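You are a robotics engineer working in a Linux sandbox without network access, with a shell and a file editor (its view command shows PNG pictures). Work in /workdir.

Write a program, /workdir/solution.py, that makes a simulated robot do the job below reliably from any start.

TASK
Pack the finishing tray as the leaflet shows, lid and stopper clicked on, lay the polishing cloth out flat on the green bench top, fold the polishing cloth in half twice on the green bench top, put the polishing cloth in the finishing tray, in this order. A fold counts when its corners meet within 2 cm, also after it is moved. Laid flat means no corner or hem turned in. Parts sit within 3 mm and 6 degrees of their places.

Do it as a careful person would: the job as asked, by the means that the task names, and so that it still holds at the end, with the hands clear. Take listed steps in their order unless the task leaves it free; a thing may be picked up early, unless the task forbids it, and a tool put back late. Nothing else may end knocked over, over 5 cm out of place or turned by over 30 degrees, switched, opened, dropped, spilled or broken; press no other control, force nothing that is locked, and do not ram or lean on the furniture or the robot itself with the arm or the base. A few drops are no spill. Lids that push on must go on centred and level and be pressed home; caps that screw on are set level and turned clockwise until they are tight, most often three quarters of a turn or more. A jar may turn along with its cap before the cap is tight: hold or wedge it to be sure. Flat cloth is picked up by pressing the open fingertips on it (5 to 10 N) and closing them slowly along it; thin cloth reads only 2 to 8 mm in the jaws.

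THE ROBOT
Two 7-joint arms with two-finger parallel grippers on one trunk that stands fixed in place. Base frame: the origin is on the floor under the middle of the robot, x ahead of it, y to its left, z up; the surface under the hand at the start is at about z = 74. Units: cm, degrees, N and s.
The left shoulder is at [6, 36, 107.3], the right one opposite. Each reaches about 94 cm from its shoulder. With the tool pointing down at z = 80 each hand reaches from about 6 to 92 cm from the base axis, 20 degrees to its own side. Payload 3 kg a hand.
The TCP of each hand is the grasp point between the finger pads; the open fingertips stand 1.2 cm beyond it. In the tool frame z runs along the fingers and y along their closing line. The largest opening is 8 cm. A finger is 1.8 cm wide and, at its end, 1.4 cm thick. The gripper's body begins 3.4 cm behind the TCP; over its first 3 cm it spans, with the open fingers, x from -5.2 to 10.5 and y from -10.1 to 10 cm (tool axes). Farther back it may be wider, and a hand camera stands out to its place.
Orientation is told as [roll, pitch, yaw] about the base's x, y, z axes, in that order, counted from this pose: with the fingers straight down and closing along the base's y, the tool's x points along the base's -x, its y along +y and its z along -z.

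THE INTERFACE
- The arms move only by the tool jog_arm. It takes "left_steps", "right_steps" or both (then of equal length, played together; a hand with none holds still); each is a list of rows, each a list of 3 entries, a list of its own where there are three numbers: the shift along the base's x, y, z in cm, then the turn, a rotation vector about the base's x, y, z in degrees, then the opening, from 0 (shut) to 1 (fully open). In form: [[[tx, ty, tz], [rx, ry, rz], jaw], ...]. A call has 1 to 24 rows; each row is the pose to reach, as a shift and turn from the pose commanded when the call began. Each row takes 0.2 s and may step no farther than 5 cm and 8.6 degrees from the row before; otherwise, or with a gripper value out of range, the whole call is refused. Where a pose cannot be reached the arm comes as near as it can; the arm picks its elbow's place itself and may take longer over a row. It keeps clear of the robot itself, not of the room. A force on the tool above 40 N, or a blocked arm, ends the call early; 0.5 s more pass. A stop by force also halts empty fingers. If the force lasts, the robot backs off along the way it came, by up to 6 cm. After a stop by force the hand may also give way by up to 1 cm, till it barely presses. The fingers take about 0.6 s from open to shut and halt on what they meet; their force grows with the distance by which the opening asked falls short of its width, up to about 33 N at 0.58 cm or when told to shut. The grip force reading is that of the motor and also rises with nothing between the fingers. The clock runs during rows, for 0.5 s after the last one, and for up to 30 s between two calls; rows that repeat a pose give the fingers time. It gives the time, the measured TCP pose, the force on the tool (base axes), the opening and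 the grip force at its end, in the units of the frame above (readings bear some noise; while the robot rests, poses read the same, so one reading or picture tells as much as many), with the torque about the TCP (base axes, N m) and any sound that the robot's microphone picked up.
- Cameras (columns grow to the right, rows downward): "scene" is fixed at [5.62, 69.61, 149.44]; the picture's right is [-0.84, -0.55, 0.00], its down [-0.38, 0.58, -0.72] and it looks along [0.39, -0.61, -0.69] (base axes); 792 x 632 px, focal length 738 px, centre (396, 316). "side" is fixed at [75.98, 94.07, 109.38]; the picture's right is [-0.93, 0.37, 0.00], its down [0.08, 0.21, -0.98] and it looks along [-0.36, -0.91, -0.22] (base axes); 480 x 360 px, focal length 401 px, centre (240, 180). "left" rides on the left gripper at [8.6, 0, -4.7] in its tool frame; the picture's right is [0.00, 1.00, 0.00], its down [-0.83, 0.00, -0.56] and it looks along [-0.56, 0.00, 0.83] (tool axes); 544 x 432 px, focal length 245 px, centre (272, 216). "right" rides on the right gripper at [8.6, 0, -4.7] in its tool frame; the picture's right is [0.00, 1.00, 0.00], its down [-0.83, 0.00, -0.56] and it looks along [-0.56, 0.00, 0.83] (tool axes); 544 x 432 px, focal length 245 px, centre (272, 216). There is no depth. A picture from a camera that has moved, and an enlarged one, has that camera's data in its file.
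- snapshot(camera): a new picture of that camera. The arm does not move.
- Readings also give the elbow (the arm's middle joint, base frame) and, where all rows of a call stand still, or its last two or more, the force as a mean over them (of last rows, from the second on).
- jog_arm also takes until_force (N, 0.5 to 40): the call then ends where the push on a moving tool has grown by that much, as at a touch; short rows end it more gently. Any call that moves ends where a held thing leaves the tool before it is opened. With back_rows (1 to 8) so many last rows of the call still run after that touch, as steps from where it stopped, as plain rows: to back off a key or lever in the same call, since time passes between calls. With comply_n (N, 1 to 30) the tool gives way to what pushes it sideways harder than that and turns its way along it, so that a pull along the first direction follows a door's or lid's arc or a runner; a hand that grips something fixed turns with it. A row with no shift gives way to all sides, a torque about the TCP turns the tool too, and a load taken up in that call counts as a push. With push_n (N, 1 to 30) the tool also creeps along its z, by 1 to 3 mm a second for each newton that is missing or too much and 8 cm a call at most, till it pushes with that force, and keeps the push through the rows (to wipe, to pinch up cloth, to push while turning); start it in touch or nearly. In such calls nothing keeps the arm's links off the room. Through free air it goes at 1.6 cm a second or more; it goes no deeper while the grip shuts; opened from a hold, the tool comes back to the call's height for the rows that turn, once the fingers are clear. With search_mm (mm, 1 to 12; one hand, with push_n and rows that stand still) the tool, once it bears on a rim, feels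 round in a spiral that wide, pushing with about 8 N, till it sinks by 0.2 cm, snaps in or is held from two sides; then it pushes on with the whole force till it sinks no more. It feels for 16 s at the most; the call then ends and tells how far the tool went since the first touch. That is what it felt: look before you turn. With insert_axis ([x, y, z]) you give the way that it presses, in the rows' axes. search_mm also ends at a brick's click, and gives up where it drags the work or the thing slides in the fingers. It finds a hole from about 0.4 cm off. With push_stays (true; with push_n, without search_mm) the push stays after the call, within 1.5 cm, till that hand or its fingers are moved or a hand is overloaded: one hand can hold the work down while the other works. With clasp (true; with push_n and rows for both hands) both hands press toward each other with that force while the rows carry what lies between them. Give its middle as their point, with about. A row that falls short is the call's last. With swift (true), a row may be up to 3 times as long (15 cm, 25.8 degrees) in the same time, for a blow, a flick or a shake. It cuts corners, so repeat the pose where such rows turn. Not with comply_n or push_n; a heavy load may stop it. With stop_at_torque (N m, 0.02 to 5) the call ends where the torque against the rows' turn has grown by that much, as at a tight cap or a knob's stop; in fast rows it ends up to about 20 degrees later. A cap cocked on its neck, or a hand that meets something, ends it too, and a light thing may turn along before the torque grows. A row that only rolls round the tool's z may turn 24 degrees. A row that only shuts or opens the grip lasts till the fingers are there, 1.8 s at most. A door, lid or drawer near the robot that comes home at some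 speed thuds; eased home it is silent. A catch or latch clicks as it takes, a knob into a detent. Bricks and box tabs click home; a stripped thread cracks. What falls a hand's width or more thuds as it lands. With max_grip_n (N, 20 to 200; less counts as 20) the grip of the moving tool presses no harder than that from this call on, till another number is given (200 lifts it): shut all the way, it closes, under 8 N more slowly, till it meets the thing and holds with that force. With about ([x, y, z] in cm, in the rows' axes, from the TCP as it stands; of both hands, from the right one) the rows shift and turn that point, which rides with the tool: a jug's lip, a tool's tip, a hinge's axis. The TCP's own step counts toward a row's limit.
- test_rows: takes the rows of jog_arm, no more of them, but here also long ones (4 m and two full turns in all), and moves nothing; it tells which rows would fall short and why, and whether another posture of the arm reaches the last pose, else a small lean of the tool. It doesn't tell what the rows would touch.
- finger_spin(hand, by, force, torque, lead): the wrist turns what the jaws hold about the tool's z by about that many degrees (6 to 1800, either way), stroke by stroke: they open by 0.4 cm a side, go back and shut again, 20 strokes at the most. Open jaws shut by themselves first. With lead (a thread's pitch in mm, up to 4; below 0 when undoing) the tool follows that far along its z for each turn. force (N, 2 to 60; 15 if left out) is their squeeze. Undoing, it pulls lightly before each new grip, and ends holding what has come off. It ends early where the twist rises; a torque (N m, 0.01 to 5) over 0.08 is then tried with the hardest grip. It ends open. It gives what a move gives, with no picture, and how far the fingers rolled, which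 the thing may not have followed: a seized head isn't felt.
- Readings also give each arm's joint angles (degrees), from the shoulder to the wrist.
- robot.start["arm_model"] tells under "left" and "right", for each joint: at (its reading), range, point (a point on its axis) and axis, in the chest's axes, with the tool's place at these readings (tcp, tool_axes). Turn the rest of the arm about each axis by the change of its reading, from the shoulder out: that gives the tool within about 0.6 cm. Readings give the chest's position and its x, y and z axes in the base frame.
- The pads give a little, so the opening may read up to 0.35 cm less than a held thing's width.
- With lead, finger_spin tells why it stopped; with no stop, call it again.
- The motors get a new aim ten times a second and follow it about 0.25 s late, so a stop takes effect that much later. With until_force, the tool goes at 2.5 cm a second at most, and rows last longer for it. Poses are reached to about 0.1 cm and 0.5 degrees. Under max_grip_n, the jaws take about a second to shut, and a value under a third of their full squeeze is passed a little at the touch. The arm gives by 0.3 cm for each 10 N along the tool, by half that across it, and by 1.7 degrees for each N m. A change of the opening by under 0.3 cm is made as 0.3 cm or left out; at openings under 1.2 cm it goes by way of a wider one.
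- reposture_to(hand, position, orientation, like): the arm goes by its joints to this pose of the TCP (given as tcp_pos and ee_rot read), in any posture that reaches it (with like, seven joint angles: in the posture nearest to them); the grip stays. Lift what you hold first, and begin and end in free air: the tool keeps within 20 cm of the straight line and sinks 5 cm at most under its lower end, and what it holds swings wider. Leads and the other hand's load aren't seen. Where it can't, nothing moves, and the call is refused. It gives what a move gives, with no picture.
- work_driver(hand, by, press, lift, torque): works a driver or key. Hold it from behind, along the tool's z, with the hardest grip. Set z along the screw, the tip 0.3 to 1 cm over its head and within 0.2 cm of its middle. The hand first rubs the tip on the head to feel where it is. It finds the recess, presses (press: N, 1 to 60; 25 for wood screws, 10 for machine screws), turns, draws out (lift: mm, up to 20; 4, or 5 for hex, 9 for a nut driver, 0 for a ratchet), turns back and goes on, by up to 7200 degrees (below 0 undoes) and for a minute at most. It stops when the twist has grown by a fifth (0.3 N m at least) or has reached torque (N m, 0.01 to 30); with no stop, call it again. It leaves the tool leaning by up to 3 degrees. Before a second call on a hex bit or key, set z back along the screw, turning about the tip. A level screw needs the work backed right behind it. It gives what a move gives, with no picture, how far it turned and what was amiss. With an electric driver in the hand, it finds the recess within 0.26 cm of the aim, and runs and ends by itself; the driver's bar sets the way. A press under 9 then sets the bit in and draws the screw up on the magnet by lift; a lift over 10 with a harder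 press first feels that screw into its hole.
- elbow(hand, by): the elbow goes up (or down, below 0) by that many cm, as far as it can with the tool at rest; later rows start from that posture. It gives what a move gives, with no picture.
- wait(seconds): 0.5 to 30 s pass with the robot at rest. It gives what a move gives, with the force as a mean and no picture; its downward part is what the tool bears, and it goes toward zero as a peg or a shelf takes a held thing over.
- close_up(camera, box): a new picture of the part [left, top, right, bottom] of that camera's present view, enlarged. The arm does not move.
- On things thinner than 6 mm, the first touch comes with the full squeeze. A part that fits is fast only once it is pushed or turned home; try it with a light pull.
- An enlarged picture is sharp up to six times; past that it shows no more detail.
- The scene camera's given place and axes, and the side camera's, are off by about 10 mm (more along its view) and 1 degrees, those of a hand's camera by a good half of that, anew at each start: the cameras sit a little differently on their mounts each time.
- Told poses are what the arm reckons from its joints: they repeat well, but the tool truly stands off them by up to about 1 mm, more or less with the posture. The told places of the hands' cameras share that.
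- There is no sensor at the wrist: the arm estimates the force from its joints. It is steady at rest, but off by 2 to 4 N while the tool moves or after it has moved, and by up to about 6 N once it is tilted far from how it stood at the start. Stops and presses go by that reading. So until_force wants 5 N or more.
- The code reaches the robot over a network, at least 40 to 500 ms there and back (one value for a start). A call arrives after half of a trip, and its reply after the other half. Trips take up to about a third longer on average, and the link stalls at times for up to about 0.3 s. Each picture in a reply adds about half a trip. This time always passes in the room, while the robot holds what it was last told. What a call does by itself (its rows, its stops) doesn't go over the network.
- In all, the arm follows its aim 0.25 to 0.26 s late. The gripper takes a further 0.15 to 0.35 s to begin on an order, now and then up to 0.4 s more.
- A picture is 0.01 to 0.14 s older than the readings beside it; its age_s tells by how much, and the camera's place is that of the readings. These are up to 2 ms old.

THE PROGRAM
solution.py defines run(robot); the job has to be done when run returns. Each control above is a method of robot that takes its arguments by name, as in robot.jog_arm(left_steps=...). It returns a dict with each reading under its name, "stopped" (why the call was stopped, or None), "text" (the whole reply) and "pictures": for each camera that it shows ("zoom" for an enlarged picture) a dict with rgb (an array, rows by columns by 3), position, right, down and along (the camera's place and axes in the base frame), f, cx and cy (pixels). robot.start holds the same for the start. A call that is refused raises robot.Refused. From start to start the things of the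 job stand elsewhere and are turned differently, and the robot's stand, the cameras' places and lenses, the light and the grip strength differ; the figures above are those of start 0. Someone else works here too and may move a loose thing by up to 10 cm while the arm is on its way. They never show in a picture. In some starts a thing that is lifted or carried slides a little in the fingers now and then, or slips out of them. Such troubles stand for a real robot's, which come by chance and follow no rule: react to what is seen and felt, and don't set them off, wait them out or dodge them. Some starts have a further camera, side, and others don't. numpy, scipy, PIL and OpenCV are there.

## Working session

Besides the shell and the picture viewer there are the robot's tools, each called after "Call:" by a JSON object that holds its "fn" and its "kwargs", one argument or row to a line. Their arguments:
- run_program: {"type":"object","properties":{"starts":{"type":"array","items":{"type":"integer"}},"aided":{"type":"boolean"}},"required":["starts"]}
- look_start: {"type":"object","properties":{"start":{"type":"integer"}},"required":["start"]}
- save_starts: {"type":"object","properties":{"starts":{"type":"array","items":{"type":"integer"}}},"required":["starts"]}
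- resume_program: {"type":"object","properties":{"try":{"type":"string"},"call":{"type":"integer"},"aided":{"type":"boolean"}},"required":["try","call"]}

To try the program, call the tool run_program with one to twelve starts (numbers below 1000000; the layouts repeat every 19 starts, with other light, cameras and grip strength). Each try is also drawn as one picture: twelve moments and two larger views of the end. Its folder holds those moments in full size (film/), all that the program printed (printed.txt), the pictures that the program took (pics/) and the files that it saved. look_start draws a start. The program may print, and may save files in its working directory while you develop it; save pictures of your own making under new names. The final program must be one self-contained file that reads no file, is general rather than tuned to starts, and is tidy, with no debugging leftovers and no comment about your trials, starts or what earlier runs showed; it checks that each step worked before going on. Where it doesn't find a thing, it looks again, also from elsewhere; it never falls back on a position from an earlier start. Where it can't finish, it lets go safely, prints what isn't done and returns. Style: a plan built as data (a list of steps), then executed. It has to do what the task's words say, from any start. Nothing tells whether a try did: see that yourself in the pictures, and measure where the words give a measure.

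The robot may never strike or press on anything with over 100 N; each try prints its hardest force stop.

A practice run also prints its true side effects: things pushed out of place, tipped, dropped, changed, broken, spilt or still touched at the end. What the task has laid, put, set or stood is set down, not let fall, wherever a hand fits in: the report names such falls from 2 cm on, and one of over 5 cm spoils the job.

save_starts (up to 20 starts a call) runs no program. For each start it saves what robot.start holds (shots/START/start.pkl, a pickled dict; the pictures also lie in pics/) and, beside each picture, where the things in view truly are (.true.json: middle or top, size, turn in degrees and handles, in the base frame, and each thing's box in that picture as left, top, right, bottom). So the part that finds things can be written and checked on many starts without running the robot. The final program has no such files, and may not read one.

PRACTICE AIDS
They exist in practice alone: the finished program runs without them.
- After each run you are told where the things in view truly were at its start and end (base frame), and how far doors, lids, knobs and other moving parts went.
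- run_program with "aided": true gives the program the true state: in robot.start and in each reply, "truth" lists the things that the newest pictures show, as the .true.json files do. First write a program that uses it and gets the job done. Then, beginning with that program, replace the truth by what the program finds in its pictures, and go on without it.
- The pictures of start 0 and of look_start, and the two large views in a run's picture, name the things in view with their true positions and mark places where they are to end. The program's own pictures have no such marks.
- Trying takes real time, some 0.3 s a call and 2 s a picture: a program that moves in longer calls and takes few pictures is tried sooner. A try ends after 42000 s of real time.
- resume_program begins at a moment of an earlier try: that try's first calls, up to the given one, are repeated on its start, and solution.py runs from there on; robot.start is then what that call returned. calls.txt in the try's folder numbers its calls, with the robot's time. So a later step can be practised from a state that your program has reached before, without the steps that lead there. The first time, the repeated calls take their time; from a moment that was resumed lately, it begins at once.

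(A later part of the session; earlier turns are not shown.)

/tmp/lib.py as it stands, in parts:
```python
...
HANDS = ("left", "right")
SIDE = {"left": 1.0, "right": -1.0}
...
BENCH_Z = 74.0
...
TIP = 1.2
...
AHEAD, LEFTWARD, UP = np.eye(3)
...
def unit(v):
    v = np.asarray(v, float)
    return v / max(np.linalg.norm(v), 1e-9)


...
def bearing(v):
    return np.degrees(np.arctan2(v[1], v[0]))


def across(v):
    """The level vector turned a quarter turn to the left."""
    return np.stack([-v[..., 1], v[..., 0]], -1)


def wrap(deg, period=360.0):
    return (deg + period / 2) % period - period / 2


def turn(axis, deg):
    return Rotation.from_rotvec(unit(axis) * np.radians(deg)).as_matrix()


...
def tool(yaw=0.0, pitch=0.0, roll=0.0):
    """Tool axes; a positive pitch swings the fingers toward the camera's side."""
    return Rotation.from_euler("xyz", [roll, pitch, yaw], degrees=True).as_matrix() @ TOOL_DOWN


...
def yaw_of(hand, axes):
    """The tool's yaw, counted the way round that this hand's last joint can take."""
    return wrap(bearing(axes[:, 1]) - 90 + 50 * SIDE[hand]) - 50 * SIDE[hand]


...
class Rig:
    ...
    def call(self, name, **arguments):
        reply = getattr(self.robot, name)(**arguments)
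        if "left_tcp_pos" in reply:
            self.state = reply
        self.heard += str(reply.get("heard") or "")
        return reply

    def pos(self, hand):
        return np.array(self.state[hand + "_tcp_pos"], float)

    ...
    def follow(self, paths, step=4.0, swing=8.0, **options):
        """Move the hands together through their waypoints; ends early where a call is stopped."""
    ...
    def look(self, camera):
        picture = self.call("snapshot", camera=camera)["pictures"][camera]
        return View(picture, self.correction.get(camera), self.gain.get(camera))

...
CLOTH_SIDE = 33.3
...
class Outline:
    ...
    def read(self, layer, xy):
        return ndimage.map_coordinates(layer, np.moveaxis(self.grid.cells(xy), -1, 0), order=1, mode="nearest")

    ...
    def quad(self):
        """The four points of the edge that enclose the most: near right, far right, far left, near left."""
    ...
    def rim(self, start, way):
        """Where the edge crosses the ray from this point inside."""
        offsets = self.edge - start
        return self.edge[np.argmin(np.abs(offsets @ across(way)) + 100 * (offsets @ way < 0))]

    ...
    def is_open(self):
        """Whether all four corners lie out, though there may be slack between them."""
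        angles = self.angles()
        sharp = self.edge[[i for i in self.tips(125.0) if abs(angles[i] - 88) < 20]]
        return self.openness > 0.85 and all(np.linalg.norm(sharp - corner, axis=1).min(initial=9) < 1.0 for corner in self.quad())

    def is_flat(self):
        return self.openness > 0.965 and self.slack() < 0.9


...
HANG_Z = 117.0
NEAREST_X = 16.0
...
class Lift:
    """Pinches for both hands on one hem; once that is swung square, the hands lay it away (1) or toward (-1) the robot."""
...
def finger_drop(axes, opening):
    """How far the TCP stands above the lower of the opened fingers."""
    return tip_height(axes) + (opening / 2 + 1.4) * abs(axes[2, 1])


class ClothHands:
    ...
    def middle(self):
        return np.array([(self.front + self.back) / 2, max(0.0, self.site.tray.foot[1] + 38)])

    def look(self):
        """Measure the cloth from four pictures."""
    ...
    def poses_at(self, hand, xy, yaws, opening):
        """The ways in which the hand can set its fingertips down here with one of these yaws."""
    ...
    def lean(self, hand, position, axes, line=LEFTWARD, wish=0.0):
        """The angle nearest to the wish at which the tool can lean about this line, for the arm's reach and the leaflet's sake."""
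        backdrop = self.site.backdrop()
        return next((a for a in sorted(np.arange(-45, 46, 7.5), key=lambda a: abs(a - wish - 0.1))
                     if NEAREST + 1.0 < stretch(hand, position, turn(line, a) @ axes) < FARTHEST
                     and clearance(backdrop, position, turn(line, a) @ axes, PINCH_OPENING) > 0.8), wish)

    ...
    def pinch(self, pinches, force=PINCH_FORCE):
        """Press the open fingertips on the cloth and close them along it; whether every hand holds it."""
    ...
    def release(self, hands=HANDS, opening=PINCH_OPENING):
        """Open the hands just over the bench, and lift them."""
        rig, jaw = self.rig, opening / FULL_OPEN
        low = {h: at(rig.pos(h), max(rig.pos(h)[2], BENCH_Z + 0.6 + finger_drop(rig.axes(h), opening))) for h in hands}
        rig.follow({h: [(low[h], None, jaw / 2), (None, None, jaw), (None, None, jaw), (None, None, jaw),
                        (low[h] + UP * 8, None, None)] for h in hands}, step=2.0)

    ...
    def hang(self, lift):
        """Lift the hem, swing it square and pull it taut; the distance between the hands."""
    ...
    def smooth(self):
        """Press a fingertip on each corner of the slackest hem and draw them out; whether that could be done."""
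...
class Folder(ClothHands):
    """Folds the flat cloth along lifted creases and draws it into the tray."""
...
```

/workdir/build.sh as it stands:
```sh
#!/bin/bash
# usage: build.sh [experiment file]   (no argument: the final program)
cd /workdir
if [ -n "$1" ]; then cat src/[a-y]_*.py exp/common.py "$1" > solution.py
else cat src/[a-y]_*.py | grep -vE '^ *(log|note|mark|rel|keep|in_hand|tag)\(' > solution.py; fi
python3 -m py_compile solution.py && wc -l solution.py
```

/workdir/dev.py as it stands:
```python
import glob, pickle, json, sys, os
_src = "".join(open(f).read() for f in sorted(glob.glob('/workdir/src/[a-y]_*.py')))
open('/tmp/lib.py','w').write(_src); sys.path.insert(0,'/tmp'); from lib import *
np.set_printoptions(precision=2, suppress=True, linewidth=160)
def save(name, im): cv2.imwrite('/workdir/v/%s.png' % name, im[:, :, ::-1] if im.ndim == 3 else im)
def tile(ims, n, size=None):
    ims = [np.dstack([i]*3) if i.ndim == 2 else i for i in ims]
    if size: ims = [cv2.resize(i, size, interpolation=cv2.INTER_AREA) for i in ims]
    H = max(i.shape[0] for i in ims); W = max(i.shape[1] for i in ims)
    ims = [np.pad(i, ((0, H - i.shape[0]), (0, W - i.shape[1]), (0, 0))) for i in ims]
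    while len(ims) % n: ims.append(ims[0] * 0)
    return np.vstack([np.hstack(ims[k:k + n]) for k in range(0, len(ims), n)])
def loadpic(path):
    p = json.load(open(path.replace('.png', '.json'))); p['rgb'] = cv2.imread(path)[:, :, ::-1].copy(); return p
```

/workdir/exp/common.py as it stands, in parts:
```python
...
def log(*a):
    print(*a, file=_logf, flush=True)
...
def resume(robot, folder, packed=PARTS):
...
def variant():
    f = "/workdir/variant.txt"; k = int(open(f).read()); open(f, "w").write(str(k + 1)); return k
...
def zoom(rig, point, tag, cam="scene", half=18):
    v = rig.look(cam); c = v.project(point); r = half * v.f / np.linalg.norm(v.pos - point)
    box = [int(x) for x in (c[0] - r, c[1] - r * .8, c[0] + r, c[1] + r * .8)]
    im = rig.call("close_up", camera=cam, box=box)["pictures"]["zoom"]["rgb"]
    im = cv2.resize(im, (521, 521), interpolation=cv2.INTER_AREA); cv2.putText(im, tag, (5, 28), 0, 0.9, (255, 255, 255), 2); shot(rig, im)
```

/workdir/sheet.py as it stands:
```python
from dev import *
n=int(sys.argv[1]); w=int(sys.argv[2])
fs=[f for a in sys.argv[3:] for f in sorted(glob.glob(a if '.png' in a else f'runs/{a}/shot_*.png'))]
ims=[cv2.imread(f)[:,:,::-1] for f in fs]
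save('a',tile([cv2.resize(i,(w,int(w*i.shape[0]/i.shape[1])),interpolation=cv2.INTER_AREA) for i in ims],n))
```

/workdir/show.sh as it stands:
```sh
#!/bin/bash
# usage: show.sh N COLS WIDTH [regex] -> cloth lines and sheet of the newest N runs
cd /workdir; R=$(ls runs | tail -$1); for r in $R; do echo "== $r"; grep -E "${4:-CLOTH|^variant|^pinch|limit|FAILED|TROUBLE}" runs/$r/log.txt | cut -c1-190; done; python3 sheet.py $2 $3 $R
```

View /workdir/v/a.png

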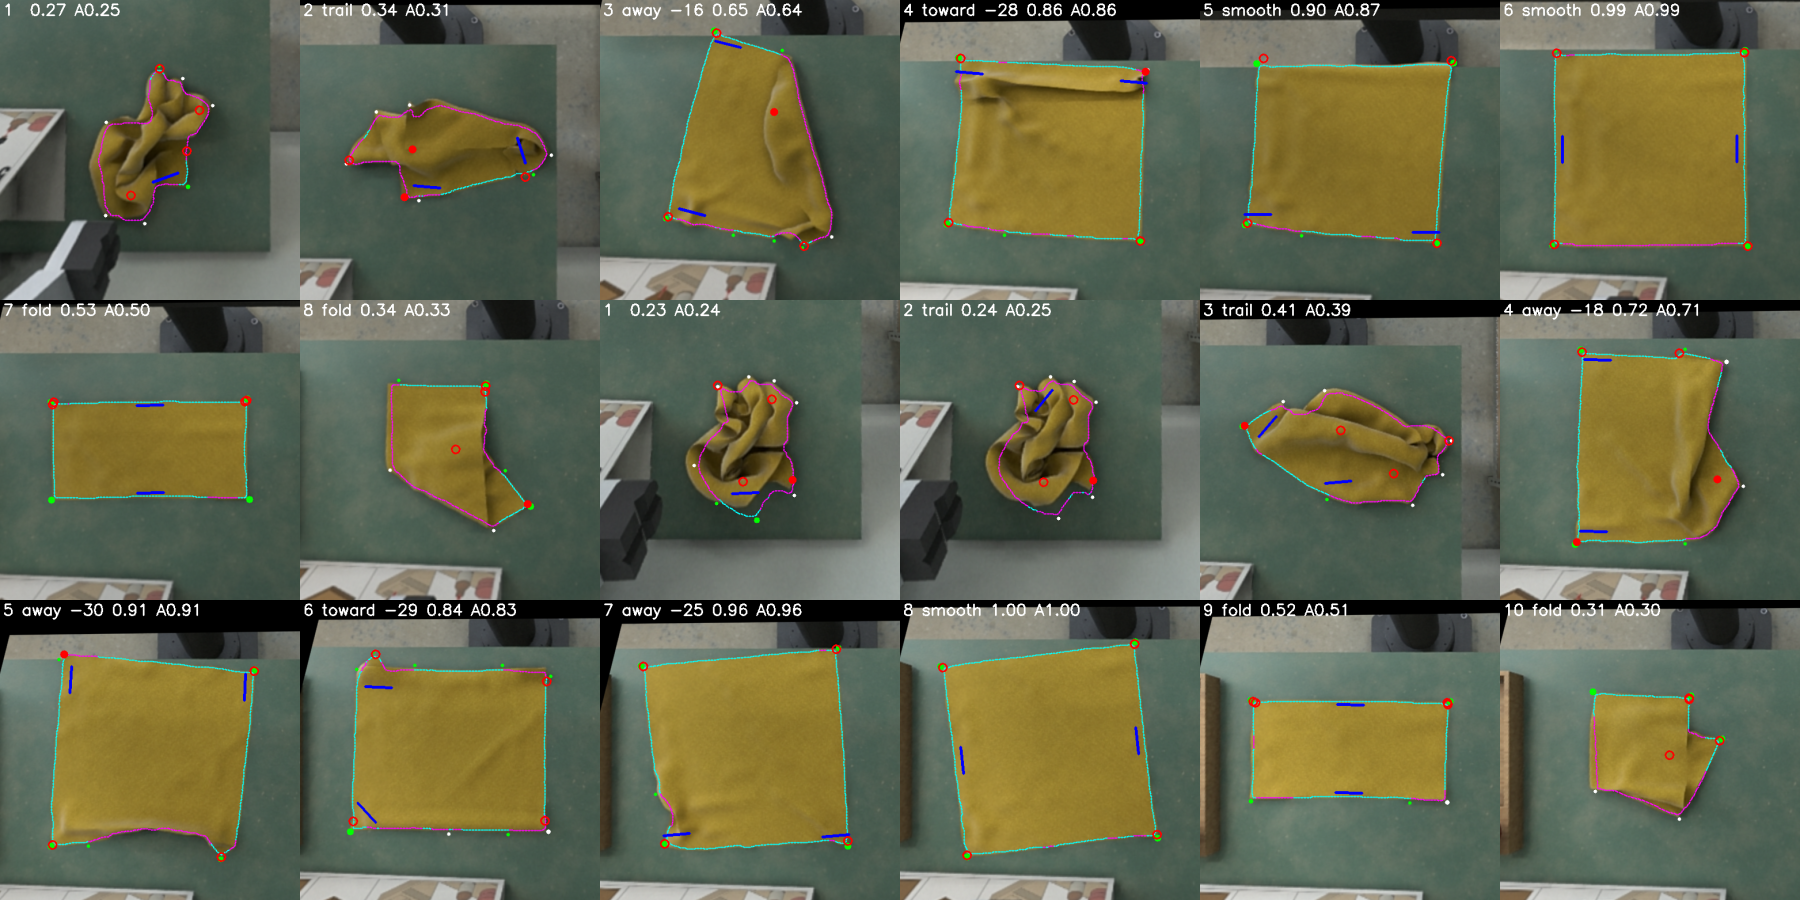

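```bash
cd /workdir && grep -E "^#(31[3-9]|32[0-2]) " runs/075_start0/log.txt | cut -c1-220; grep -E "^#(35[3-9]|36[0-2]) " runs/075_start3/log.txt | cut -c1-220; for r in 075_start7 075_start14; do echo == $r; grep -E "CLOTH|^pinch|limit|FAILED|TROUBLE|^size|DONE lay|DONE fold|PACKED" runs/$r/log.txt | grep -v "look" | cut -c1-120; done; python3 sheet.py 6 300 075_start7 075_start14
```

```text
#313  t=581 (2s) l [51.92, 0.64, 75.57] [0, -15, -180] w5.56 F[0.5, -0.3, 0.0] e-5  
#314  t=582 (4s) r [36.65, 0.45, 75.55] [0, -15, 1] w5.48 F[-0.4, -0.2, 1.6] e-7  
#315  t=588 (18s) l [51.9, 0.49, 75.53] [0, -15, -179] w0.16 F[-2.3, -1.4, 8.5] e-5 r [36.75, 0.53, 75.48] [0, -15, 1] w0.20 F[0.0, -0.6, 7.7] e-7  
#316  t=590 (5s) l [51.8, 0.59, 77.54] [0, -15, -179] w0.16 F[0.0, 0.1, -2.4] e-4 r [36.79, 0.61, 77.83] [0, -15, 1] w0.20 F[-2.0, -0.4, 0.0] e-7  
#317  t=594 (10s) l [51.09, 14.03, 92.12] [0, -15, 180] w0.16 F[0.6, 0.7, -0.8] e-2 r [35.89, 13.99, 92.14] [0, -15, 0] w0.20 F[0.8, -1.2, 1.0] e-6  
#318 wait t=595 (5s) l [51.09, 14.01, 92.1] [0, -15, 180] w0.16 F[0.4, 0.9, -0.8] e-2 r [35.88, 13.99, 92.14] [0, -15, 0] w0.20 F[1.1, -0.8, 1.1] e-6  
#320  t=600 (16s) l [51.04, -12.99, 76.17] [0, -15, 180] w0.16 F[-1.4, 0.6, -0.2] e-4 r [35.86, -12.9, 76.08] [0, -15, 0] w0.20 F[-1.5, 0.2, 0.3] e-7  
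#321  t=602 (5s) l [51.09, -14.54, 76.04] [0, -15, -180] w3.04 F[-1.2, 1.4, -1.0] e-3 r [35.93, -14.48, 76.08] [0, -15, 0] w3.00 F[-2.1, -0.6, 0.2] e-7  
#322  t=604 (2s) l [51.12, -14.5, 84.48] [0, -15, 180] w3.04 F[-1.5, 1.8, -1.6] e-3 r [35.95, -14.43, 84.48] [0, -15, 0] w3.00 F[0.9, -1.2, 0.4] e-6  
#353  t=794 (2s) l [57.03, -4.12, 75.59] [0, -15, 178] w5.63 F[1.4, -1.8, 2.1] e2  
#354  t=796 (4s) r [41.72, -3.8, 75.56] [0, -15, -2] w5.49 F[-1.2, -1.3, 1.1] e6  
#355  t=810 (37s) l [57.03, -4.17, 75.55] [0, -15, 179] w0.39 F[1.2, -0.5, 7.5] e2 r [41.79, -3.76, 75.55] [0, -15, -1] w0.42 F[-0.6, -0.2, 6.2] e6  
#356  t=811 (4s) l [56.87, -4.13, 77.77] [0, -15, 179] w0.37 F[0.4, -3.1, 0.0] e2 r [41.77, -3.83, 77.71] [0, -15, -1] w0.21 F[-0.9, -0.4, 0.7] e6  
#357  t=815 (12s) l [56.22, 14.94, 92.09] [0, -15, 180] w0.37 F[0.2, -1.8, 1.6] e1 r [40.91, 14.84, 92.12] [0, -15, 0] w0.21 F[0.3, -0.9, -1.0] e6  
#358 wait t=817 (4s) l [56.24, 14.9, 92.09] [0, -15, 180] w0.37 F[0.1, -1.5, 1.3] e1 r [40.93, 14.83, 92.12] [0, -15, 0] w0.21 F[0.4, -0.6, -0.9] e6  
#360  t=823 (16s) l [56.23, -12.18, 76.25] [0, -15, -180] w0.42 F[-0.4, 0.2, 5.1] e2 r [40.89, -12.14, 76.18] [0, -15, 0] w0.21 F[-0.2, 0.6, 0.4] e5  
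#361  t=825 (6s) l [56.16, -13.52, 75.92] [0, -15, 180] w3.02 F[1.6, -1.9, 0.4] e2 r [40.92, -13.64, 76.04] [0, -15, 0] w3.00 F[-0.7, -0.4, 0.0] e9  
#362  t=827 (3s) l [56.21, -13.6, 84.44] [0, -15, -180] w3.02 F[0.9, -1.6, -0.5] e2 r [40.89, -13.74, 84.44] [0, -15, 0] w3.00 F[-1.4, -1.0, -1.1] e4  
== 075_start7
PACKED True 174
pinch left stretch 41 tare 0.0 z 0.15 w 0.46
pinch left stretch 34 tare -0.8 z 0.28 w 0.40 right stretch 45 tare -0.3 z 0.17 w 0.36
pinch left stretch 35 tare 0.1 z 0.14 w 0.38 right stretch 47 tare 0.4 z 0.19 w 0.48
CLOTH #222 hang gap 34.9 37.4,20.6,38.4 34.7,5.9,21.7 35.9,-21.8,30.8 37.2,-7.7,28.6 | pairs 14.3 15.5 top 43.4 open 0.1
pinch left stretch 34 tare 0.0 z 0.08 w 0.21 right stretch 34 tare 1.1 z 0.03 w 0.21
CLOTH #246 hang gap 31.2 37.3,17.6,13.4 34.8,16.0,40.8 35.6,-16.5,40.6 38.2,-12.9,16.0 | pairs 25.0 27.6 top 43.0 open 0
pinch left stretch 40 tare 0.9 z 0.07 w 0.19 right stretch 46 tare 0.5 z 0.08 w 0.00
pinch left stretch 42 tare -0.8 z 0.07 w 0.21 right stretch 45 tare 0.9 z 0.07 w 0.21
CLOTH #287 hang gap 31.7 35.4,16.7,40.4 35.9,-16.5,38.4 35.7,-17.8,14.8 38.0,10.8,15.7 | pairs 23.6 25.5 top 43.4 open 0
pinch left stretch 43 tare -1.5 z 0.05 w 0.17 right stretch 45 tare -0.1 z 0.07 w 0.21
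CLOTH #311 hang gap 25.8 34.9,-15.2,42.1 35.0,-12.5,13.9 36.5,16.6,12.8 36.8,13.9,42.1 | pairs 28.3 29.2 top 43.0 open 0
pinch left stretch 37 tare 0.3 z 0.04 w 0.21 right stretch 43 tare 0.0 z 0.02 w 0.00
pinch left stretch 39 tare -0.1 z 0.07 w 0.21 right stretch 48 tare -0.4 z 0.06 w 0.21
CLOTH #347 hang gap 24.9 30.7,-16.2,13.9 37.0,-11.7,37.4 36.8,13.0,40.4 33.7,10.4,15.2 | pairs 24.7 24.9 top 43.4 open 0
pinch left stretch 34 tare 1.2 z 0.04 w 0.17 right stretch 56 tare 0.0 z 0.07 w 0.19
CLOTH #370 hang gap 28.0 34.8,18.6,16.9 34.7,-12.8,15.3 37.7,-15.5,41.3 38.2,15.1,39.4 | pairs 23.0 26.3 top 43.1 open 0
pinch left stretch 44 tare 0.8 z 0.07 w 0.21 right stretch 39 tare -0.1 z 0.08 w 0.19
CLOTH #399 hang gap 27.1 36.0,15.2,13.4 34.5,14.8,41.0 34.9,-17.2,41.0 39.1,-15.7,16.6 | pairs 24.8 27.6 top 43.2 open 0
pinch left stretch 44 tare 0.7 z 0.16 w 0.48 right stretch 44 tare -0.7 z 0.09 w 0.21
CLOTH #424 hang gap 29.5 35.5,15.3,40.0 35.7,-16.3,40.0 34.1,-18.0,15.0 38.7,13.5,14.7 | pairs 25.1 25.6 top 43.2 open 0
pinch left stretch 43 tare -0.7 z 0.07 w 0.19 right stretch 35 tare 0.1 z 0.07 w 0.21
CLOTH #446 hang gap 27.2 35.5,19.6,15.1 35.8,-12.1,13.8 36.5,-14.7,40.0 39.3,16.4,41.0 | pairs 26.3 26.4 top 43.3 open 0
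pinch left stretch 39 tare 0.9 z 0.05 w 0.21 right stretch 49 tare 0.8 z 0.03 w 0.21
CLOTH #476 hang gap 24.9 35.6,-13.5,40.2 35.7,-9.0,14.2 36.8,18.9,16.5 35.3,17.7,41.1 | pairs 24.7 26.4 top 43.3 open 0.
TROUBLE lay the cloth out flat the cloth does not lie flat
== 075_start14
PACKED True 157
pinch left stretch 50 tare -1.5 z 0.18 w 0.23
pinch left stretch 39 tare 0.0 z 0.33 w 0.74 right stretch 59 tare 0.2 z 0.15 w 0.31
CLOTH #190 hang gap 21.1 57.0,7.1,16.3 55.3,11.2,41.0 57.9,-13.3,34.5 56.6,-14.9,19.6 | pairs 15.0 22.2 top 43.6 open 0.
pinch left stretch 57 tare -0.2 z 0.07 w 0.20 right stretch 54 tare 0.4 z 0.06 w 0.20
CLOTH #212 hang gap 15.8 58.2,9.2,40.4 57.2,8.1,13.8 51.4,-8.2,9.6 58.5,-5.5,31.4 | pairs 17.2 17.8 top 43.3 open 0.11
pinch left stretch 42 tare -0.8 z 0.05 w 0.16 right stretch 65 tare 0.9 z 0.04 w 0.20
CLOTH #237 hang gap 23.0 58.9,-18.4,42.3 60.7,12.6,38.5 58.5,17.3,18.3 56.5,-14.8,16.6 | pairs 20.9 26.1 top 44.4 open 0
pinch left stretch 38 tare 0.3 z 0.08 w 0.16 right stretch 39 tare 0.8 z 0.06 w 0.20
CLOTH #287 hang gap 31.7 57.1,-17.0,13.0 57.3,15.1,13.6 56.0,16.6,40.9 56.5,-16.8,40.3 | pairs 27.3 27.4 top 43.2 open 0
pinch left stretch 69 tare 0.0 z 0.03 w 0.20 right stretch 33 tare 1.5 z 0.12 w 0.00
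pinch left stretch 69 tare -1.5 z 0.06 w 0.20 right stretch 34 tare 0.7 z 0.03 w 0.20
CLOTH #326 hang gap 27.4 59.2,16.7,40.3 55.4,11.8,13.8 58.0,-20.1,17.5 58.1,-15.6,38.1 | pairs 21.1 27.2 top 43.2 open 0
pinch left stretch 38 tare -0.9 z 0.07 w 0.20 right stretch 35 tare 0.9 z 0.05 w 0.16
CLOTH #348 hang gap 30.6 59.3,18.0,13.4 54.5,15.9,40.5 56.9,-16.5,40.5 57.6,-14.7,13.3 | pairs 27.3 27.6 top 43.1 open 0
pinch left stretch 36 tare -0.9 z 0.06 w 0.20 right stretch 38 tare 1.0 z 0.06 w 0.20
CLOTH #396 hang gap 31.5 57.2,17.2,13.2 56.2,16.8,40.5 57.1,-16.9,41.3 56.4,-15.4,14.3 | pairs 27.1 27.3 top 43.4 open 0
TROUBLE lay the cloth out flat the cloth does not lie flat
```

View /workdir/v/a.png

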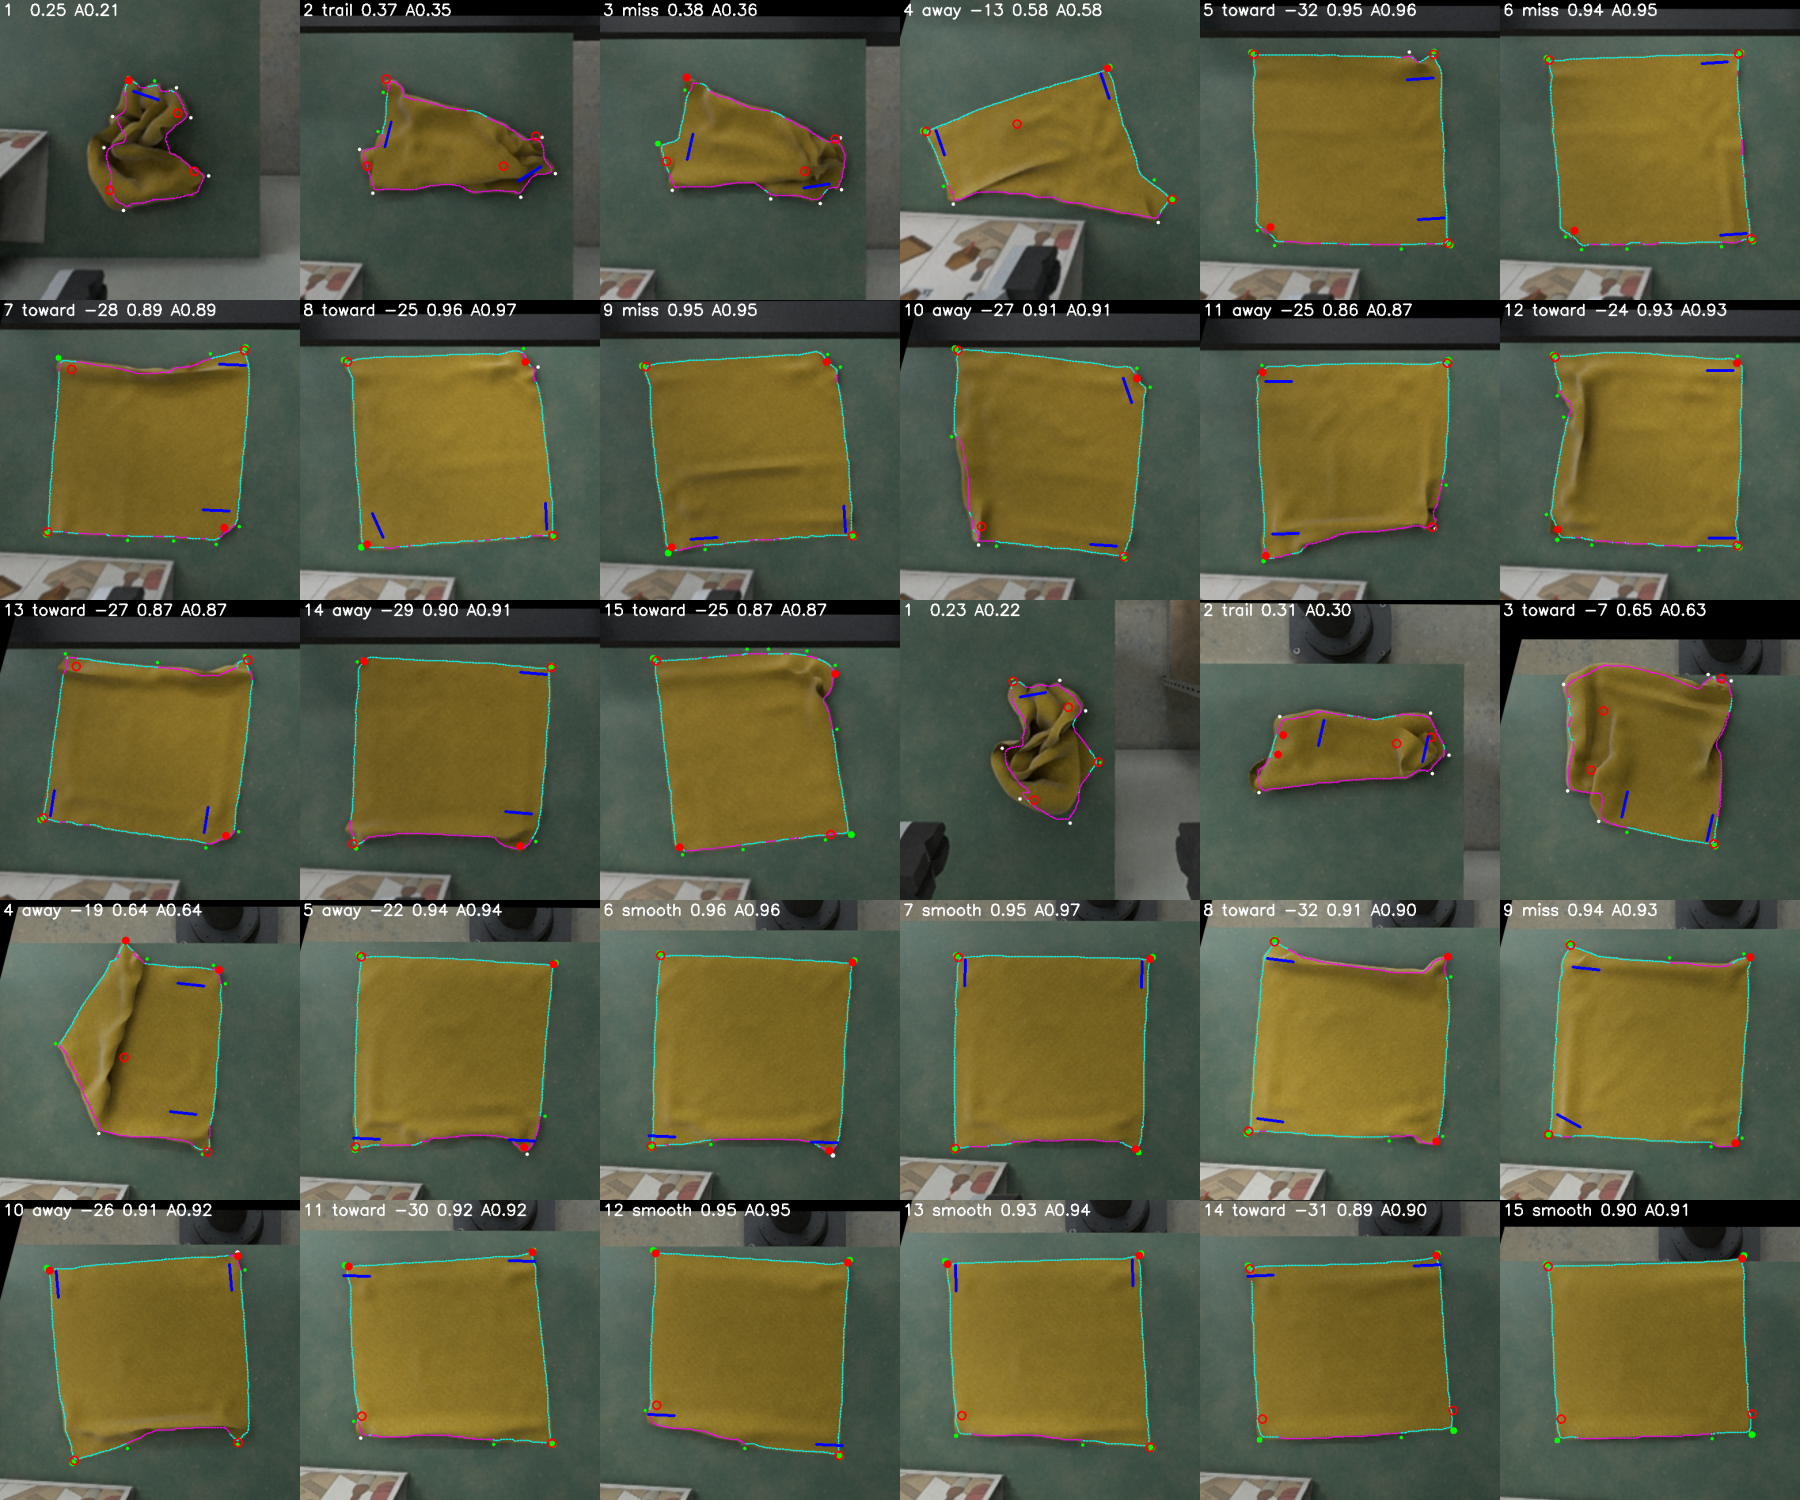

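```bash
cd /workdir && grep -E "^#(25[1-9]) " runs/075_start3/log.txt | cut -c1-200;  grep -E "^#(28[4-9]|29[0-2]) " runs/075_start14/log.txt | cut -c1-200; grep "look" runs/075_start7/log.txt | cut -c1-170 | sed -n 4,8p; grep "look" runs/075_start14/log.txt | cut -c1-170 | sed -n 5,15p
```

```text
#251  t=552 (3s) l [66.43, -7.88, 77.49] [0, 30, 178] w0.19 F[-0.1, 1.2, -2.6] e4 r [36.23, -7.3, 77.67] [0, 0, -2] w0.14 F[-0.6, -1.2, -1.2] e8  
#252  t=556 (16s) l [50.82, 15.03, 117.03] [0, 30, -90] w0.19 F[-1.3, 0.7, -0.6] e-0 r [50.89, -15.1, 116.93] [0, 0, 90] w0.14 F[-0.1, 0.1, 0.3] e-4  
#253  t=558 (4s) l [50.81, 15.46, 117.03] [0, 30, -90] w0.19 F[-0.7, -1.9, -1.2] e-0 r [50.85, -15.6, 116.94] [0, 0, 90] w0.14 F[0.8, 2.3, 0.2] e-4 stopped in row 4 (left hand): TOUCH was asked; the c
#255  t=562 (8s) l [27.55, 15.29, 116.96] [0, 0, -90] w0.19 F[1.3, -1.0, -0.6] e-2 r [27.57, -15.32, 117.05] [0, 0, 90] w0.14 F[0.2, -0.7, 1.0] e-16  
#256 wait t=564 (3s) l [27.52, 15.32, 116.96] [0, 0, -90] w0.19 F[1.5, -1.0, -1.7] e-2 r [27.59, -15.31, 117.05] [0, 0, 90] w0.14 F[0.0, -0.2, 1.1] e-16  
#257  t=568 (10s) l [37.71, 15.28, 90.97] [0, 0, -90] w0.19 F[0.0, -0.1, -1.2] e-0 r [37.69, -15.24, 90.87] [0, 0, 89] w0.14 F[-0.2, 0.2, 0.3] e-7  
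#258  t=572 (12s) l [61.1, 15.32, 76.34] [30, 0, -90] w0.19 F[-0.9, 0.8, -3.2] e-2 r [61.12, -15.29, 76.29] [-30, -1, 90] w0.14 F[-1.1, -1.4, -0.4] e11  
#259  t=576 (8s) l [66.38, 15.29, 77.41] [30, 0, -90] w4.61 F[-1.2, 1.3, -3.3] e-9 r [66.41, -15.26, 77.4] [-30, 0, 90] w4.64 F[-1.6, -0.3, 0.0] e11  
#284  t=610 (3s) l [46.89, 17.68, 77.71] [0, 0, -90] w0.16 F[2.2, -0.2, -1.2] e19 r [46.5, -13.04, 77.55] [0, 0, 90] w0.20 F[-0.2, -2.0, 0.9] e1  
#285  t=614 (12s) l [57.18, 15.32, 116.98] [0, 0, -90] w0.16 F[0.1, -0.4, -0.4] e14 r [57.26, -15.36, 117.01] [0, 0, 90] w0.20 F[-1.3, -1.0, 0.2] e-0  
#286  t=616 (4s) l [57.26, 15.82, 117.02] [0, 0, -90] w0.16 F[0.8, -2.4, 0.0] e14 r [57.21, -15.83, 117.03] [0, 0, 90] w0.20 F[-0.7, 2.2, -0.9] e-0 stopped in row 4 (left hand): TOUCH was asked; the c
#288  t=618 (7s) l [77.02, 15.6, 117.23] [8, 0, -90] w0.16 F[0.2, -1.2, -0.9] e8 r [77.03, -15.65, 117.33] [-7, 0, 90] w0.20 F[-1.8, -1.1, 1.0] e0  
#289 wait t=620 (4s) l [77.02, 15.58, 117.18] [8, 0, -90] w0.16 F[-0.6, -1.7, 0.4] e8 r [76.98, -15.65, 117.18] [-7, 0, 90] w0.20 F[-0.6, -1.8, 1.1] e0  
#290  t=624 (11s) l [64.66, 15.63, 95.76] [-3, 0, -90] w0.16 F[0.7, -0.6, -1.6] e17 r [64.69, -15.58, 95.82] [3, 0, 90] w0.20 F[-0.1, -0.5, 0.3] e1  
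#291  t=628 (10s) l [46.86, 15.62, 76.3] [-30, 0, -90] w0.16 F[2.3, -1.8, 0.2] e21 r [46.95, -15.56, 76.39] [30, 0, 90] w0.20 F[-0.3, -0.2, -0.3] e1  
#292  t=632 (8s) l [41.57, 15.63, 77.35] [-30, 0, -90] w4.56 F[3.0, -1.2, -0.3] e23 r [41.64, -15.51, 77.36] [30, 0, 90] w4.60 F[-0.3, -0.1, -0.2] e2  
CLOTH #235 look4 away -13 A0.58 slack 11.9 ext [27.6 36.4] 54.0,18.4,0.1 31.2,7.2,0.5 42.2,-24.3,0.1 40.9,-8.5,0.1 | pairs 15.9 18.5 top 2.2 open 0.58
CLOTH #259 look5 toward -32 A0.96 slack 2.8 ext [32.9 33.7] 53.2,18.6,0.1 20.4,16.1,0.2 20.4,-15.1,0.1 50.4,-12.2,1.9 | pairs 30.2 31.0 top 1.9 open 0.95
CLOTH #276 look6 miss A0.95 slack 2.8 ext [33.  33.6] 52.7,20.5,0.1 20.6,18.3,0.2 21.7,-14.6,0.1 51.3,-10.2,1.9 | pairs 30.0 30.8 top 1.9 open 0.94
CLOTH #300 look7 toward -28 A0.89 slack 3.2 ext [33.3 33.5] 21.1,15.5,0.1 24.4,-14.5,0.0 52.6,-18.7,0.1 51.9,12.0,2.0 | pairs 28.5 30.2 top 2.9 open 0.89
CLOTH #324 look8 toward -25 A0.97 slack 2.5 ext [33.3 33.5] 20.1,-15.4,0.1 51.8,-12.0,1.2 50.3,20.3,0.1 20.1,15.5,2.1 | pairs 30.6 31.0 top 2.1 open 0.96
CLOTH #250 look5 away -22 A0.94 slack 2.3 ext [33.3 33.7] 73.2,-17.4,0.1 73.3,11.9,2.0 41.5,17.0,0.5 40.2,-16.4,0.1 | pairs 29.4 32.2 top 2.0 open 0.94
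CLOTH #264 look6 smooth A0.96 slack 1.5 ext [33.3 33.7] 75.1,-16.4,0.1 75.9,14.5,1.2 43.2,18.5,0.6 42.0,-14.8,0.1 | pairs 30.9 32.9 top 1.5 open 0.96
CLOTH #278 look7 smooth A0.97 slack 1.4 ext [33.4 33.7] 77.1,-14.8,0.1 77.2,16.6,0.5 44.2,19.1,0.6 43.9,-14.2,0.1 | pairs 31.4 33.1 top 1.5 open 0.95
CLOTH #300 look8 toward -32 A0.90 slack 1.9 ext [32.8 33.3] 73.0,-19.1,0.2 74.8,13.5,1.1 42.7,15.5,1.0 40.1,-14.6,0.1 | pairs 30.2 32.2 top 2.8 open 0.91
CLOTH #316 look9 miss A0.93 slack 1.4 ext [33.1 33.1] 73.3,-20.6,0.1 74.8,11.8,1.3 42.5,14.4,0.6 40.4,-16.8,0.1 | pairs 31.3 32.4 top 1.8 open 0.94
CLOTH #339 look10 away -26 A0.92 slack 2.3 ext [33.4 33.4] 72.0,12.5,0.1 39.6,12.5,1.1 42.1,-20.2,0.5 75.1,-15.9,0.1 | pairs 28.6 32.4 top 3.1 open 0.91
CLOTH #361 look11 toward -30 A0.92 slack 3.0 ext [33.  33.4] 74.5,19.4,0.1 41.3,16.0,0.8 43.8,-15.9,0.5 69.8,-13.6,0.1 | pairs 26.1 32.0 top 2.1 open 0.92
CLOTH #374 look12 smooth A0.95 slack 2.8 ext [33.2 33.7] 73.8,19.8,0.1 40.3,21.3,0.8 38.7,-12.1,0.5 65.1,-11.9,0.1 | pairs 26.4 32.9 top 1.9 open 0.95
CLOTH #387 look13 smooth A0.94 slack 2.8 ext [32.9 33.9] 74.8,19.7,0.1 41.5,17.8,0.8 43.0,-15.5,0.4 69.3,-13.0,0.1 | pairs 26.4 33.2 top 1.8 open 0.93
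CLOTH #409 look14 toward -31 A0.90 slack 2.3 ext [30.4 33.9] 67.9,18.7,0.1 41.0,15.8,0.7 43.3,-16.6,0.3 69.4,-14.4,0.1 | pairs 26.2 27.1 top 1.1 open 0.89
CLOTH #422 look15 smooth A0.91 slack 2.1 ext [30.6 33.9] 64.1,18.9,0.1 37.1,17.2,0.4 38.5,-16.5,0.1 65.0,-14.2,0.1 | pairs 26.6 27.1 top 1.1 open 0.90
```

```bash
cd /workdir && cat > exp/e2.py <<'EOF'
def final(self, side, way, overlap=0.5, lean=0, high=0.5, over=0.0, slack=0.0, w=4.2, wide=1.5, out=3.0, back=0.0):
    rig, o = self.rig, self.outline; q = o.quad()
    ends = {"right": (q[0], q[1]), "left": (q[2], q[3]), "near": (q[3], q[0]), "far": (q[1], q[2])}[side]
    inward = across(unit(ends[1] - ends[0]))
    if way > 0: ends = ends[::-1]
    line = unit(ends[0] - ends[1]); spin = wrap(90 - bearing(line)); pins = {}
    for h, c in zip(HANDS, ends):
        o_ = SIDE[h] * line
        spot = o.rim(c + inward * (overlap + w / 2) - 6 * o_, o_) - 1.0 * o_
        yaws = [y for y in (bearing(o_), bearing(-o_)) if -185 < SIDE[h] * (yaw_of(h, tool(y)) + spin) < 50]
        p = min(self.poses_at(h, spot, yaws, w), key=lambda p: p.cost); p.inside = overlap + w; pins[h] = p
    if not self.pinch(pins): return self.release()
    lift = Lift(0, pins, spin, way); gap = self.hang(lift) + 0.5 - slack
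    length = CLOTH_SIDE - overlap - w
    start, end = max(self.front - 4, NEAREST_X) if way > 0 else self.back - 1, self.middle[0] + way * (length - CLOTH_SIDE / 2)
    sags = ((0, 6), (5, 10), (12, 15), (18, 18)) if way > 0 else ((0, -1), (3, 2), (10, 7), (18, 14.5))
    profile = [(start - way, HANG_Z - BENCH_Z - TIP, 0), *[(start + way * run, length - sag, lean / 2 * (run > 15)) for run, sag in sags],
               (end - 6 * way, 6.0, lean), (end - 1 * way, 3.0, lean), (end, 1.5, lean), (end - way * over / 2, high, lean), (end - way * over, high, lean)]
    paths = {h: [] for h in HANDS}
    for h, (x, height, ln) in product(HANDS, profile):
        upright = tool(yaw_of(h, rig.axes(h)))
        position = np.array([x, self.middle[1] + SIDE[h] * gap / 2, BENCH_Z + TIP + height])
        axes = turn(LEFTWARD, self.lean(h, position, upright, wish=-way * ln)) @ upright
        paths[h].append((position + UP * (finger_drop(axes, 0.3) - TIP), axes, None))
    rig.follow({h: paths[h][:1] for h in HANDS}, step=2.5); rig.call("wait", seconds=1.0)
    rig.follow({h: paths[h][1:-3] for h in HANDS}, step=2.0)
    c = np.array([end, self.middle[1] + 8, 76]); zoom(rig, c, "above", "side", 7)
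    rig.follow({h: paths[h][-3:] for h in HANDS}, step=0.7); zoom(rig, c, "down", "side", 7)
    P = {h: rig.pos(h) + UP * (finger_drop(rig.axes(h), wide) - finger_drop(rig.axes(h), 0.3)) - AHEAD * way * back for h in HANDS}; j = wide / 8
    rig.follow({h: [(P[h], None, j), (None, None, j), (None, None, j), (P[h] + LEFTWARD * SIDE[h] * out, None, j), (P[h] + LEFTWARD * SIDE[h] * out - 6 * rig.axes(h)[:, 2], None, j)] for h in HANDS}, step=1.0)
    zoom(rig, c, "out", "side", 7)
    self.where = self.middle
def run(robot):
    rig, site, pk = resume(robot, open("/workdir/folder.txt").read().strip())
    ch = Folder(site); ch.where = ch.middle; ch.look()
    V = eval(open("/workdir/variants.txt").read()); v = V[variant() % len(V)]; log("variant", v)
    final(ch, **v); o = ch.look()
    if o.is_open() and not o.is_flat(): ch.smooth(); ch.look()
EOF
echo "[dict(side='far',way=1,lean=45,high=0.3), dict(side='far',way=1,lean=0,high=0.25,over=3.0), dict(side='far',way=1,lean=30,high=0.2,over=2.5)]" > variants.txt; echo 0 > variant.txt; echo 075_start0 > folder.txt; ./build.sh exp/e2.py
```

```text
2253 solution.py
```

Call:
{"fn": "resume_program", "kwargs": {
  "try": "075_start0",
  "call": 290,
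  "aided": true
}}

```text
start 0: the program crashed; ended at 532 s after 7 calls; force stops 0; side effects: none; picture: runs/076_start0/film.png
truly, at the start (base frame, cm): wax tin middle [37.1, 35.8, 76.0], turned -122.0 degrees; teak oil bottle middle [62.5, 32.5, 78.1], turned 125.0 degrees; cork rubbing block middle [49.5, 9.6, 75.8], turned -16.0 degrees; wax tin lid middle [39.0, 20.8, 74.6], turned 173.0 degrees; bottle stopper middle [46.8, 15.8, 75.2], turned 102.0 degrees; polishing cloth middle [69.9, 19.3, 75.8], its own corners [[64.9, 27.5, 74.2], [57.7, 20.6, 74.1], [79.7, 15.6, 74.1], [72.0, 25.3, 74.1]], 27% lying open; green bench top top [58.5, -10.0, 74.0], turned -90.0 degrees; finishing tray top [43.5, -43.0, 74.6], turned -90.0 degrees; leaflet middle [74.0, -16.7, 87.3], turned -91.0 degrees; finishing tray middle [47.0, -43.0, 75.4], turned -90.0 degrees
truly, at the end (base frame, cm): wax tin middle [58.2, -35.4, 77.2], turned 145.0 degrees; teak oil bottle middle [58.2, -43.3, 79.3], turned 134.0 degrees; cork rubbing block middle [58.2, -50.7, 77.0], turned 90.0 degrees; wax tin lid middle [58.2, -35.4, 79.0], turned 153.0 degrees; bottle stopper middle [58.2, -43.3, 83.4], turned 1.0 degrees; polishing cloth middle [45.0, 1.6, 74.1], its own corners [[28.2, -14.7, 74.2], [28.1, 17.9, 74.1], [61.7, 18.5, 74.1], [61.4, -15.1, 74.1]], 99% lying open; green bench top top [58.5, -10.0, 74.0], turned -90.0 degrees; finishing tray top [43.5, -43.0, 74.6], turned -90.0 degrees
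Traceback (most recent call last):
  File "solution.py", line 2252, in run
    final(ch, **v); o = ch.look()
    ~~~~~^^^^^^^^^
  File "solution.py", line 2226, in final
    p = min(self.poses_at(h, spot, yaws, w), key=lambda p: p.cost); p.inside = overlap + w; pins[h] = p
ValueError: min() iterable argument is empty
```

Call:
{"fn": "resume_program", "kwargs": {
  "try": "075_start0",
  "call": 290,
  "aided": true
}}

```text
start 0: the program crashed; ended at 531 s after 7 calls; force stops 0; side effects: none; picture: runs/077_start0/film.png
truly, at the start (base frame, cm): wax tin middle [37.1, 35.8, 76.0], turned -122.0 degrees; teak oil bottle middle [62.5, 32.5, 78.1], turned 125.0 degrees; cork rubbing block middle [49.5, 9.6, 75.8], turned -16.0 degrees; wax tin lid middle [39.0, 20.8, 74.6], turned 173.0 degrees; bottle stopper middle [46.8, 15.8, 75.2], turned 102.0 degrees; polishing cloth middle [69.9, 19.3, 75.8], its own corners [[64.9, 27.5, 74.2], [57.7, 20.6, 74.1], [79.7, 15.6, 74.1], [72.0, 25.3, 74.1]], 27% lying open; green bench top top [58.5, -10.0, 74.0], turned -90.0 degrees; finishing tray top [43.5, -43.0, 74.6], turned -90.0 degrees; leaflet middle [74.0, -16.7, 87.3], turned -91.0 degrees; finishing tray middle [47.0, -43.0, 75.4], turned -90.0 degrees
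truly, at the end (base frame, cm): wax tin middle [58.2, -35.4, 77.2], turned 145.0 degrees; teak oil bottle middle [58.2, -43.3, 79.3], turned 134.0 degrees; cork rubbing block middle [58.2, -50.7, 77.0], turned 90.0 degrees; wax tin lid middle [58.2, -35.4, 79.0], turned 153.0 degrees; bottle stopper middle [58.2, -43.3, 83.4], turned 1.0 degrees; polishing cloth middle [45.0, 1.6, 74.1], its own corners [[28.2, -14.7, 74.2], [28.1, 17.9, 74.1], [61.7, 18.5, 74.1], [61.4, -15.1, 74.1]], 99% lying open; green bench top top [58.5, -10.0, 74.0], turned -90.0 degrees; finishing tray top [43.5, -43.0, 74.6], turned -90.0 degrees
Traceback (most recent call last):
  File "solution.py", line 2252, in run
    final(ch, **v); o = ch.look()
    ~~~~~^^^^^^^^^
  File "solution.py", line 2226, in final
    p = min(self.poses_at(h, spot, yaws, w), key=lambda p: p.cost); p.inside = overlap + w; pins[h] = p
ValueError: min() iterable argument is empty
```

Call:
{"fn": "resume_program", "kwargs": {
  "try": "075_start0",
  "call": 290,
  "aided": true
}}

```text
start 0: the program crashed; ended at 531 s after 7 calls; force stops 0; side effects: none; picture: runs/078_start0/film.png
truly, at the start (base frame, cm): wax tin middle [37.1, 35.8, 76.0], turned -122.0 degrees; teak oil bottle middle [62.5, 32.5, 78.1], turned 125.0 degrees; cork rubbing block middle [49.5, 9.6, 75.8], turned -16.0 degrees; wax tin lid middle [39.0, 20.8, 74.6], turned 173.0 degrees; bottle stopper middle [46.8, 15.8, 75.2], turned 102.0 degrees; polishing cloth middle [69.9, 19.3, 75.8], its own corners [[64.9, 27.5, 74.2], [57.7, 20.6, 74.1], [79.7, 15.6, 74.1], [72.0, 25.3, 74.1]], 27% lying open; green bench top top [58.5, -10.0, 74.0], turned -90.0 degrees; finishing tray top [43.5, -43.0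, 74.6], turned -90.0 degrees; leaflet middle [74.0, -16.7, 87.3], turned -91.0 degrees; finishing tray middle [47.0, -43.0, 75.4], turned -90.0 degrees
truly, at the end (base frame, cm): wax tin middle [58.2, -35.4, 77.2], turned 145.0 degrees; teak oil bottle middle [58.2, -43.3, 79.3], turned 134.0 degrees; cork rubbing block middle [58.2, -50.7, 77.0], turned 90.0 degrees; wax tin lid middle [58.2, -35.4, 79.0], turned 153.0 degrees; bottle stopper middle [58.2, -43.3, 83.4], turned 1.0 degrees; polishing cloth middle [45.0, 1.6, 74.1], its own corners [[28.2, -14.7, 74.2], [28.1, 17.9, 74.1], [61.7, 18.5, 74.1], [61.4, -15.1, 74.1]], 99% lying open; green bench top top [58.5, -10.0, 74.0], turned -90.0 degrees; finishing tray top [43.5, -43.0, 74.6], turned -90.0 degrees
Traceback (most recent call last):
  File "solution.py", line 2252, in run
    final(ch, **v); o = ch.look()
    ~~~~~^^^^^^^^^
  File "solution.py", line 2226, in final
    p = min(self.poses_at(h, spot, yaws, w), key=lambda p: p.cost); p.inside = overlap + w; pins[h] = p
ValueError: min() iterable argument is empty
```

```bash
cd /workdir; ./show.sh 3 6 300
```

```text
== 076_start0
CLOTH #7 look1  A0.99 slack 0.7 ext [33.4 33.4] 28.2,-14.7,0.2 28.1,17.9,0.1 61.7,18.5,0.1 61.4,-15.1,0.1 | pairs 32.6 33.2 top 0.6 open 0.99
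variant {'side': 'far', 'way': 1, 'lean': 45, 'high': 0.3}
== 077_start0
CLOTH #7 look1  A0.99 slack 0.7 ext [33.4 33.5] 28.2,-14.7,0.2 28.1,17.9,0.1 61.7,18.5,0.1 61.4,-15.1,0.1 | pairs 32.6 33.2 top 0.6 open 0.99
variant {'side': 'far', 'way': 1, 'lean': 0, 'high': 0.25, 'over': 3.0}
== 078_start0
CLOTH #7 look1  A0.99 slack 0.7 ext [33.4 33.5] 28.2,-14.7,0.2 28.1,17.9,0.1 61.7,18.5,0.1 61.4,-15.1,0.1 | pairs 32.6 33.2 top 0.6 open 0.99
variant {'side': 'far', 'way': 1, 'lean': 30, 'high': 0.2, 'over': 2.5}
```

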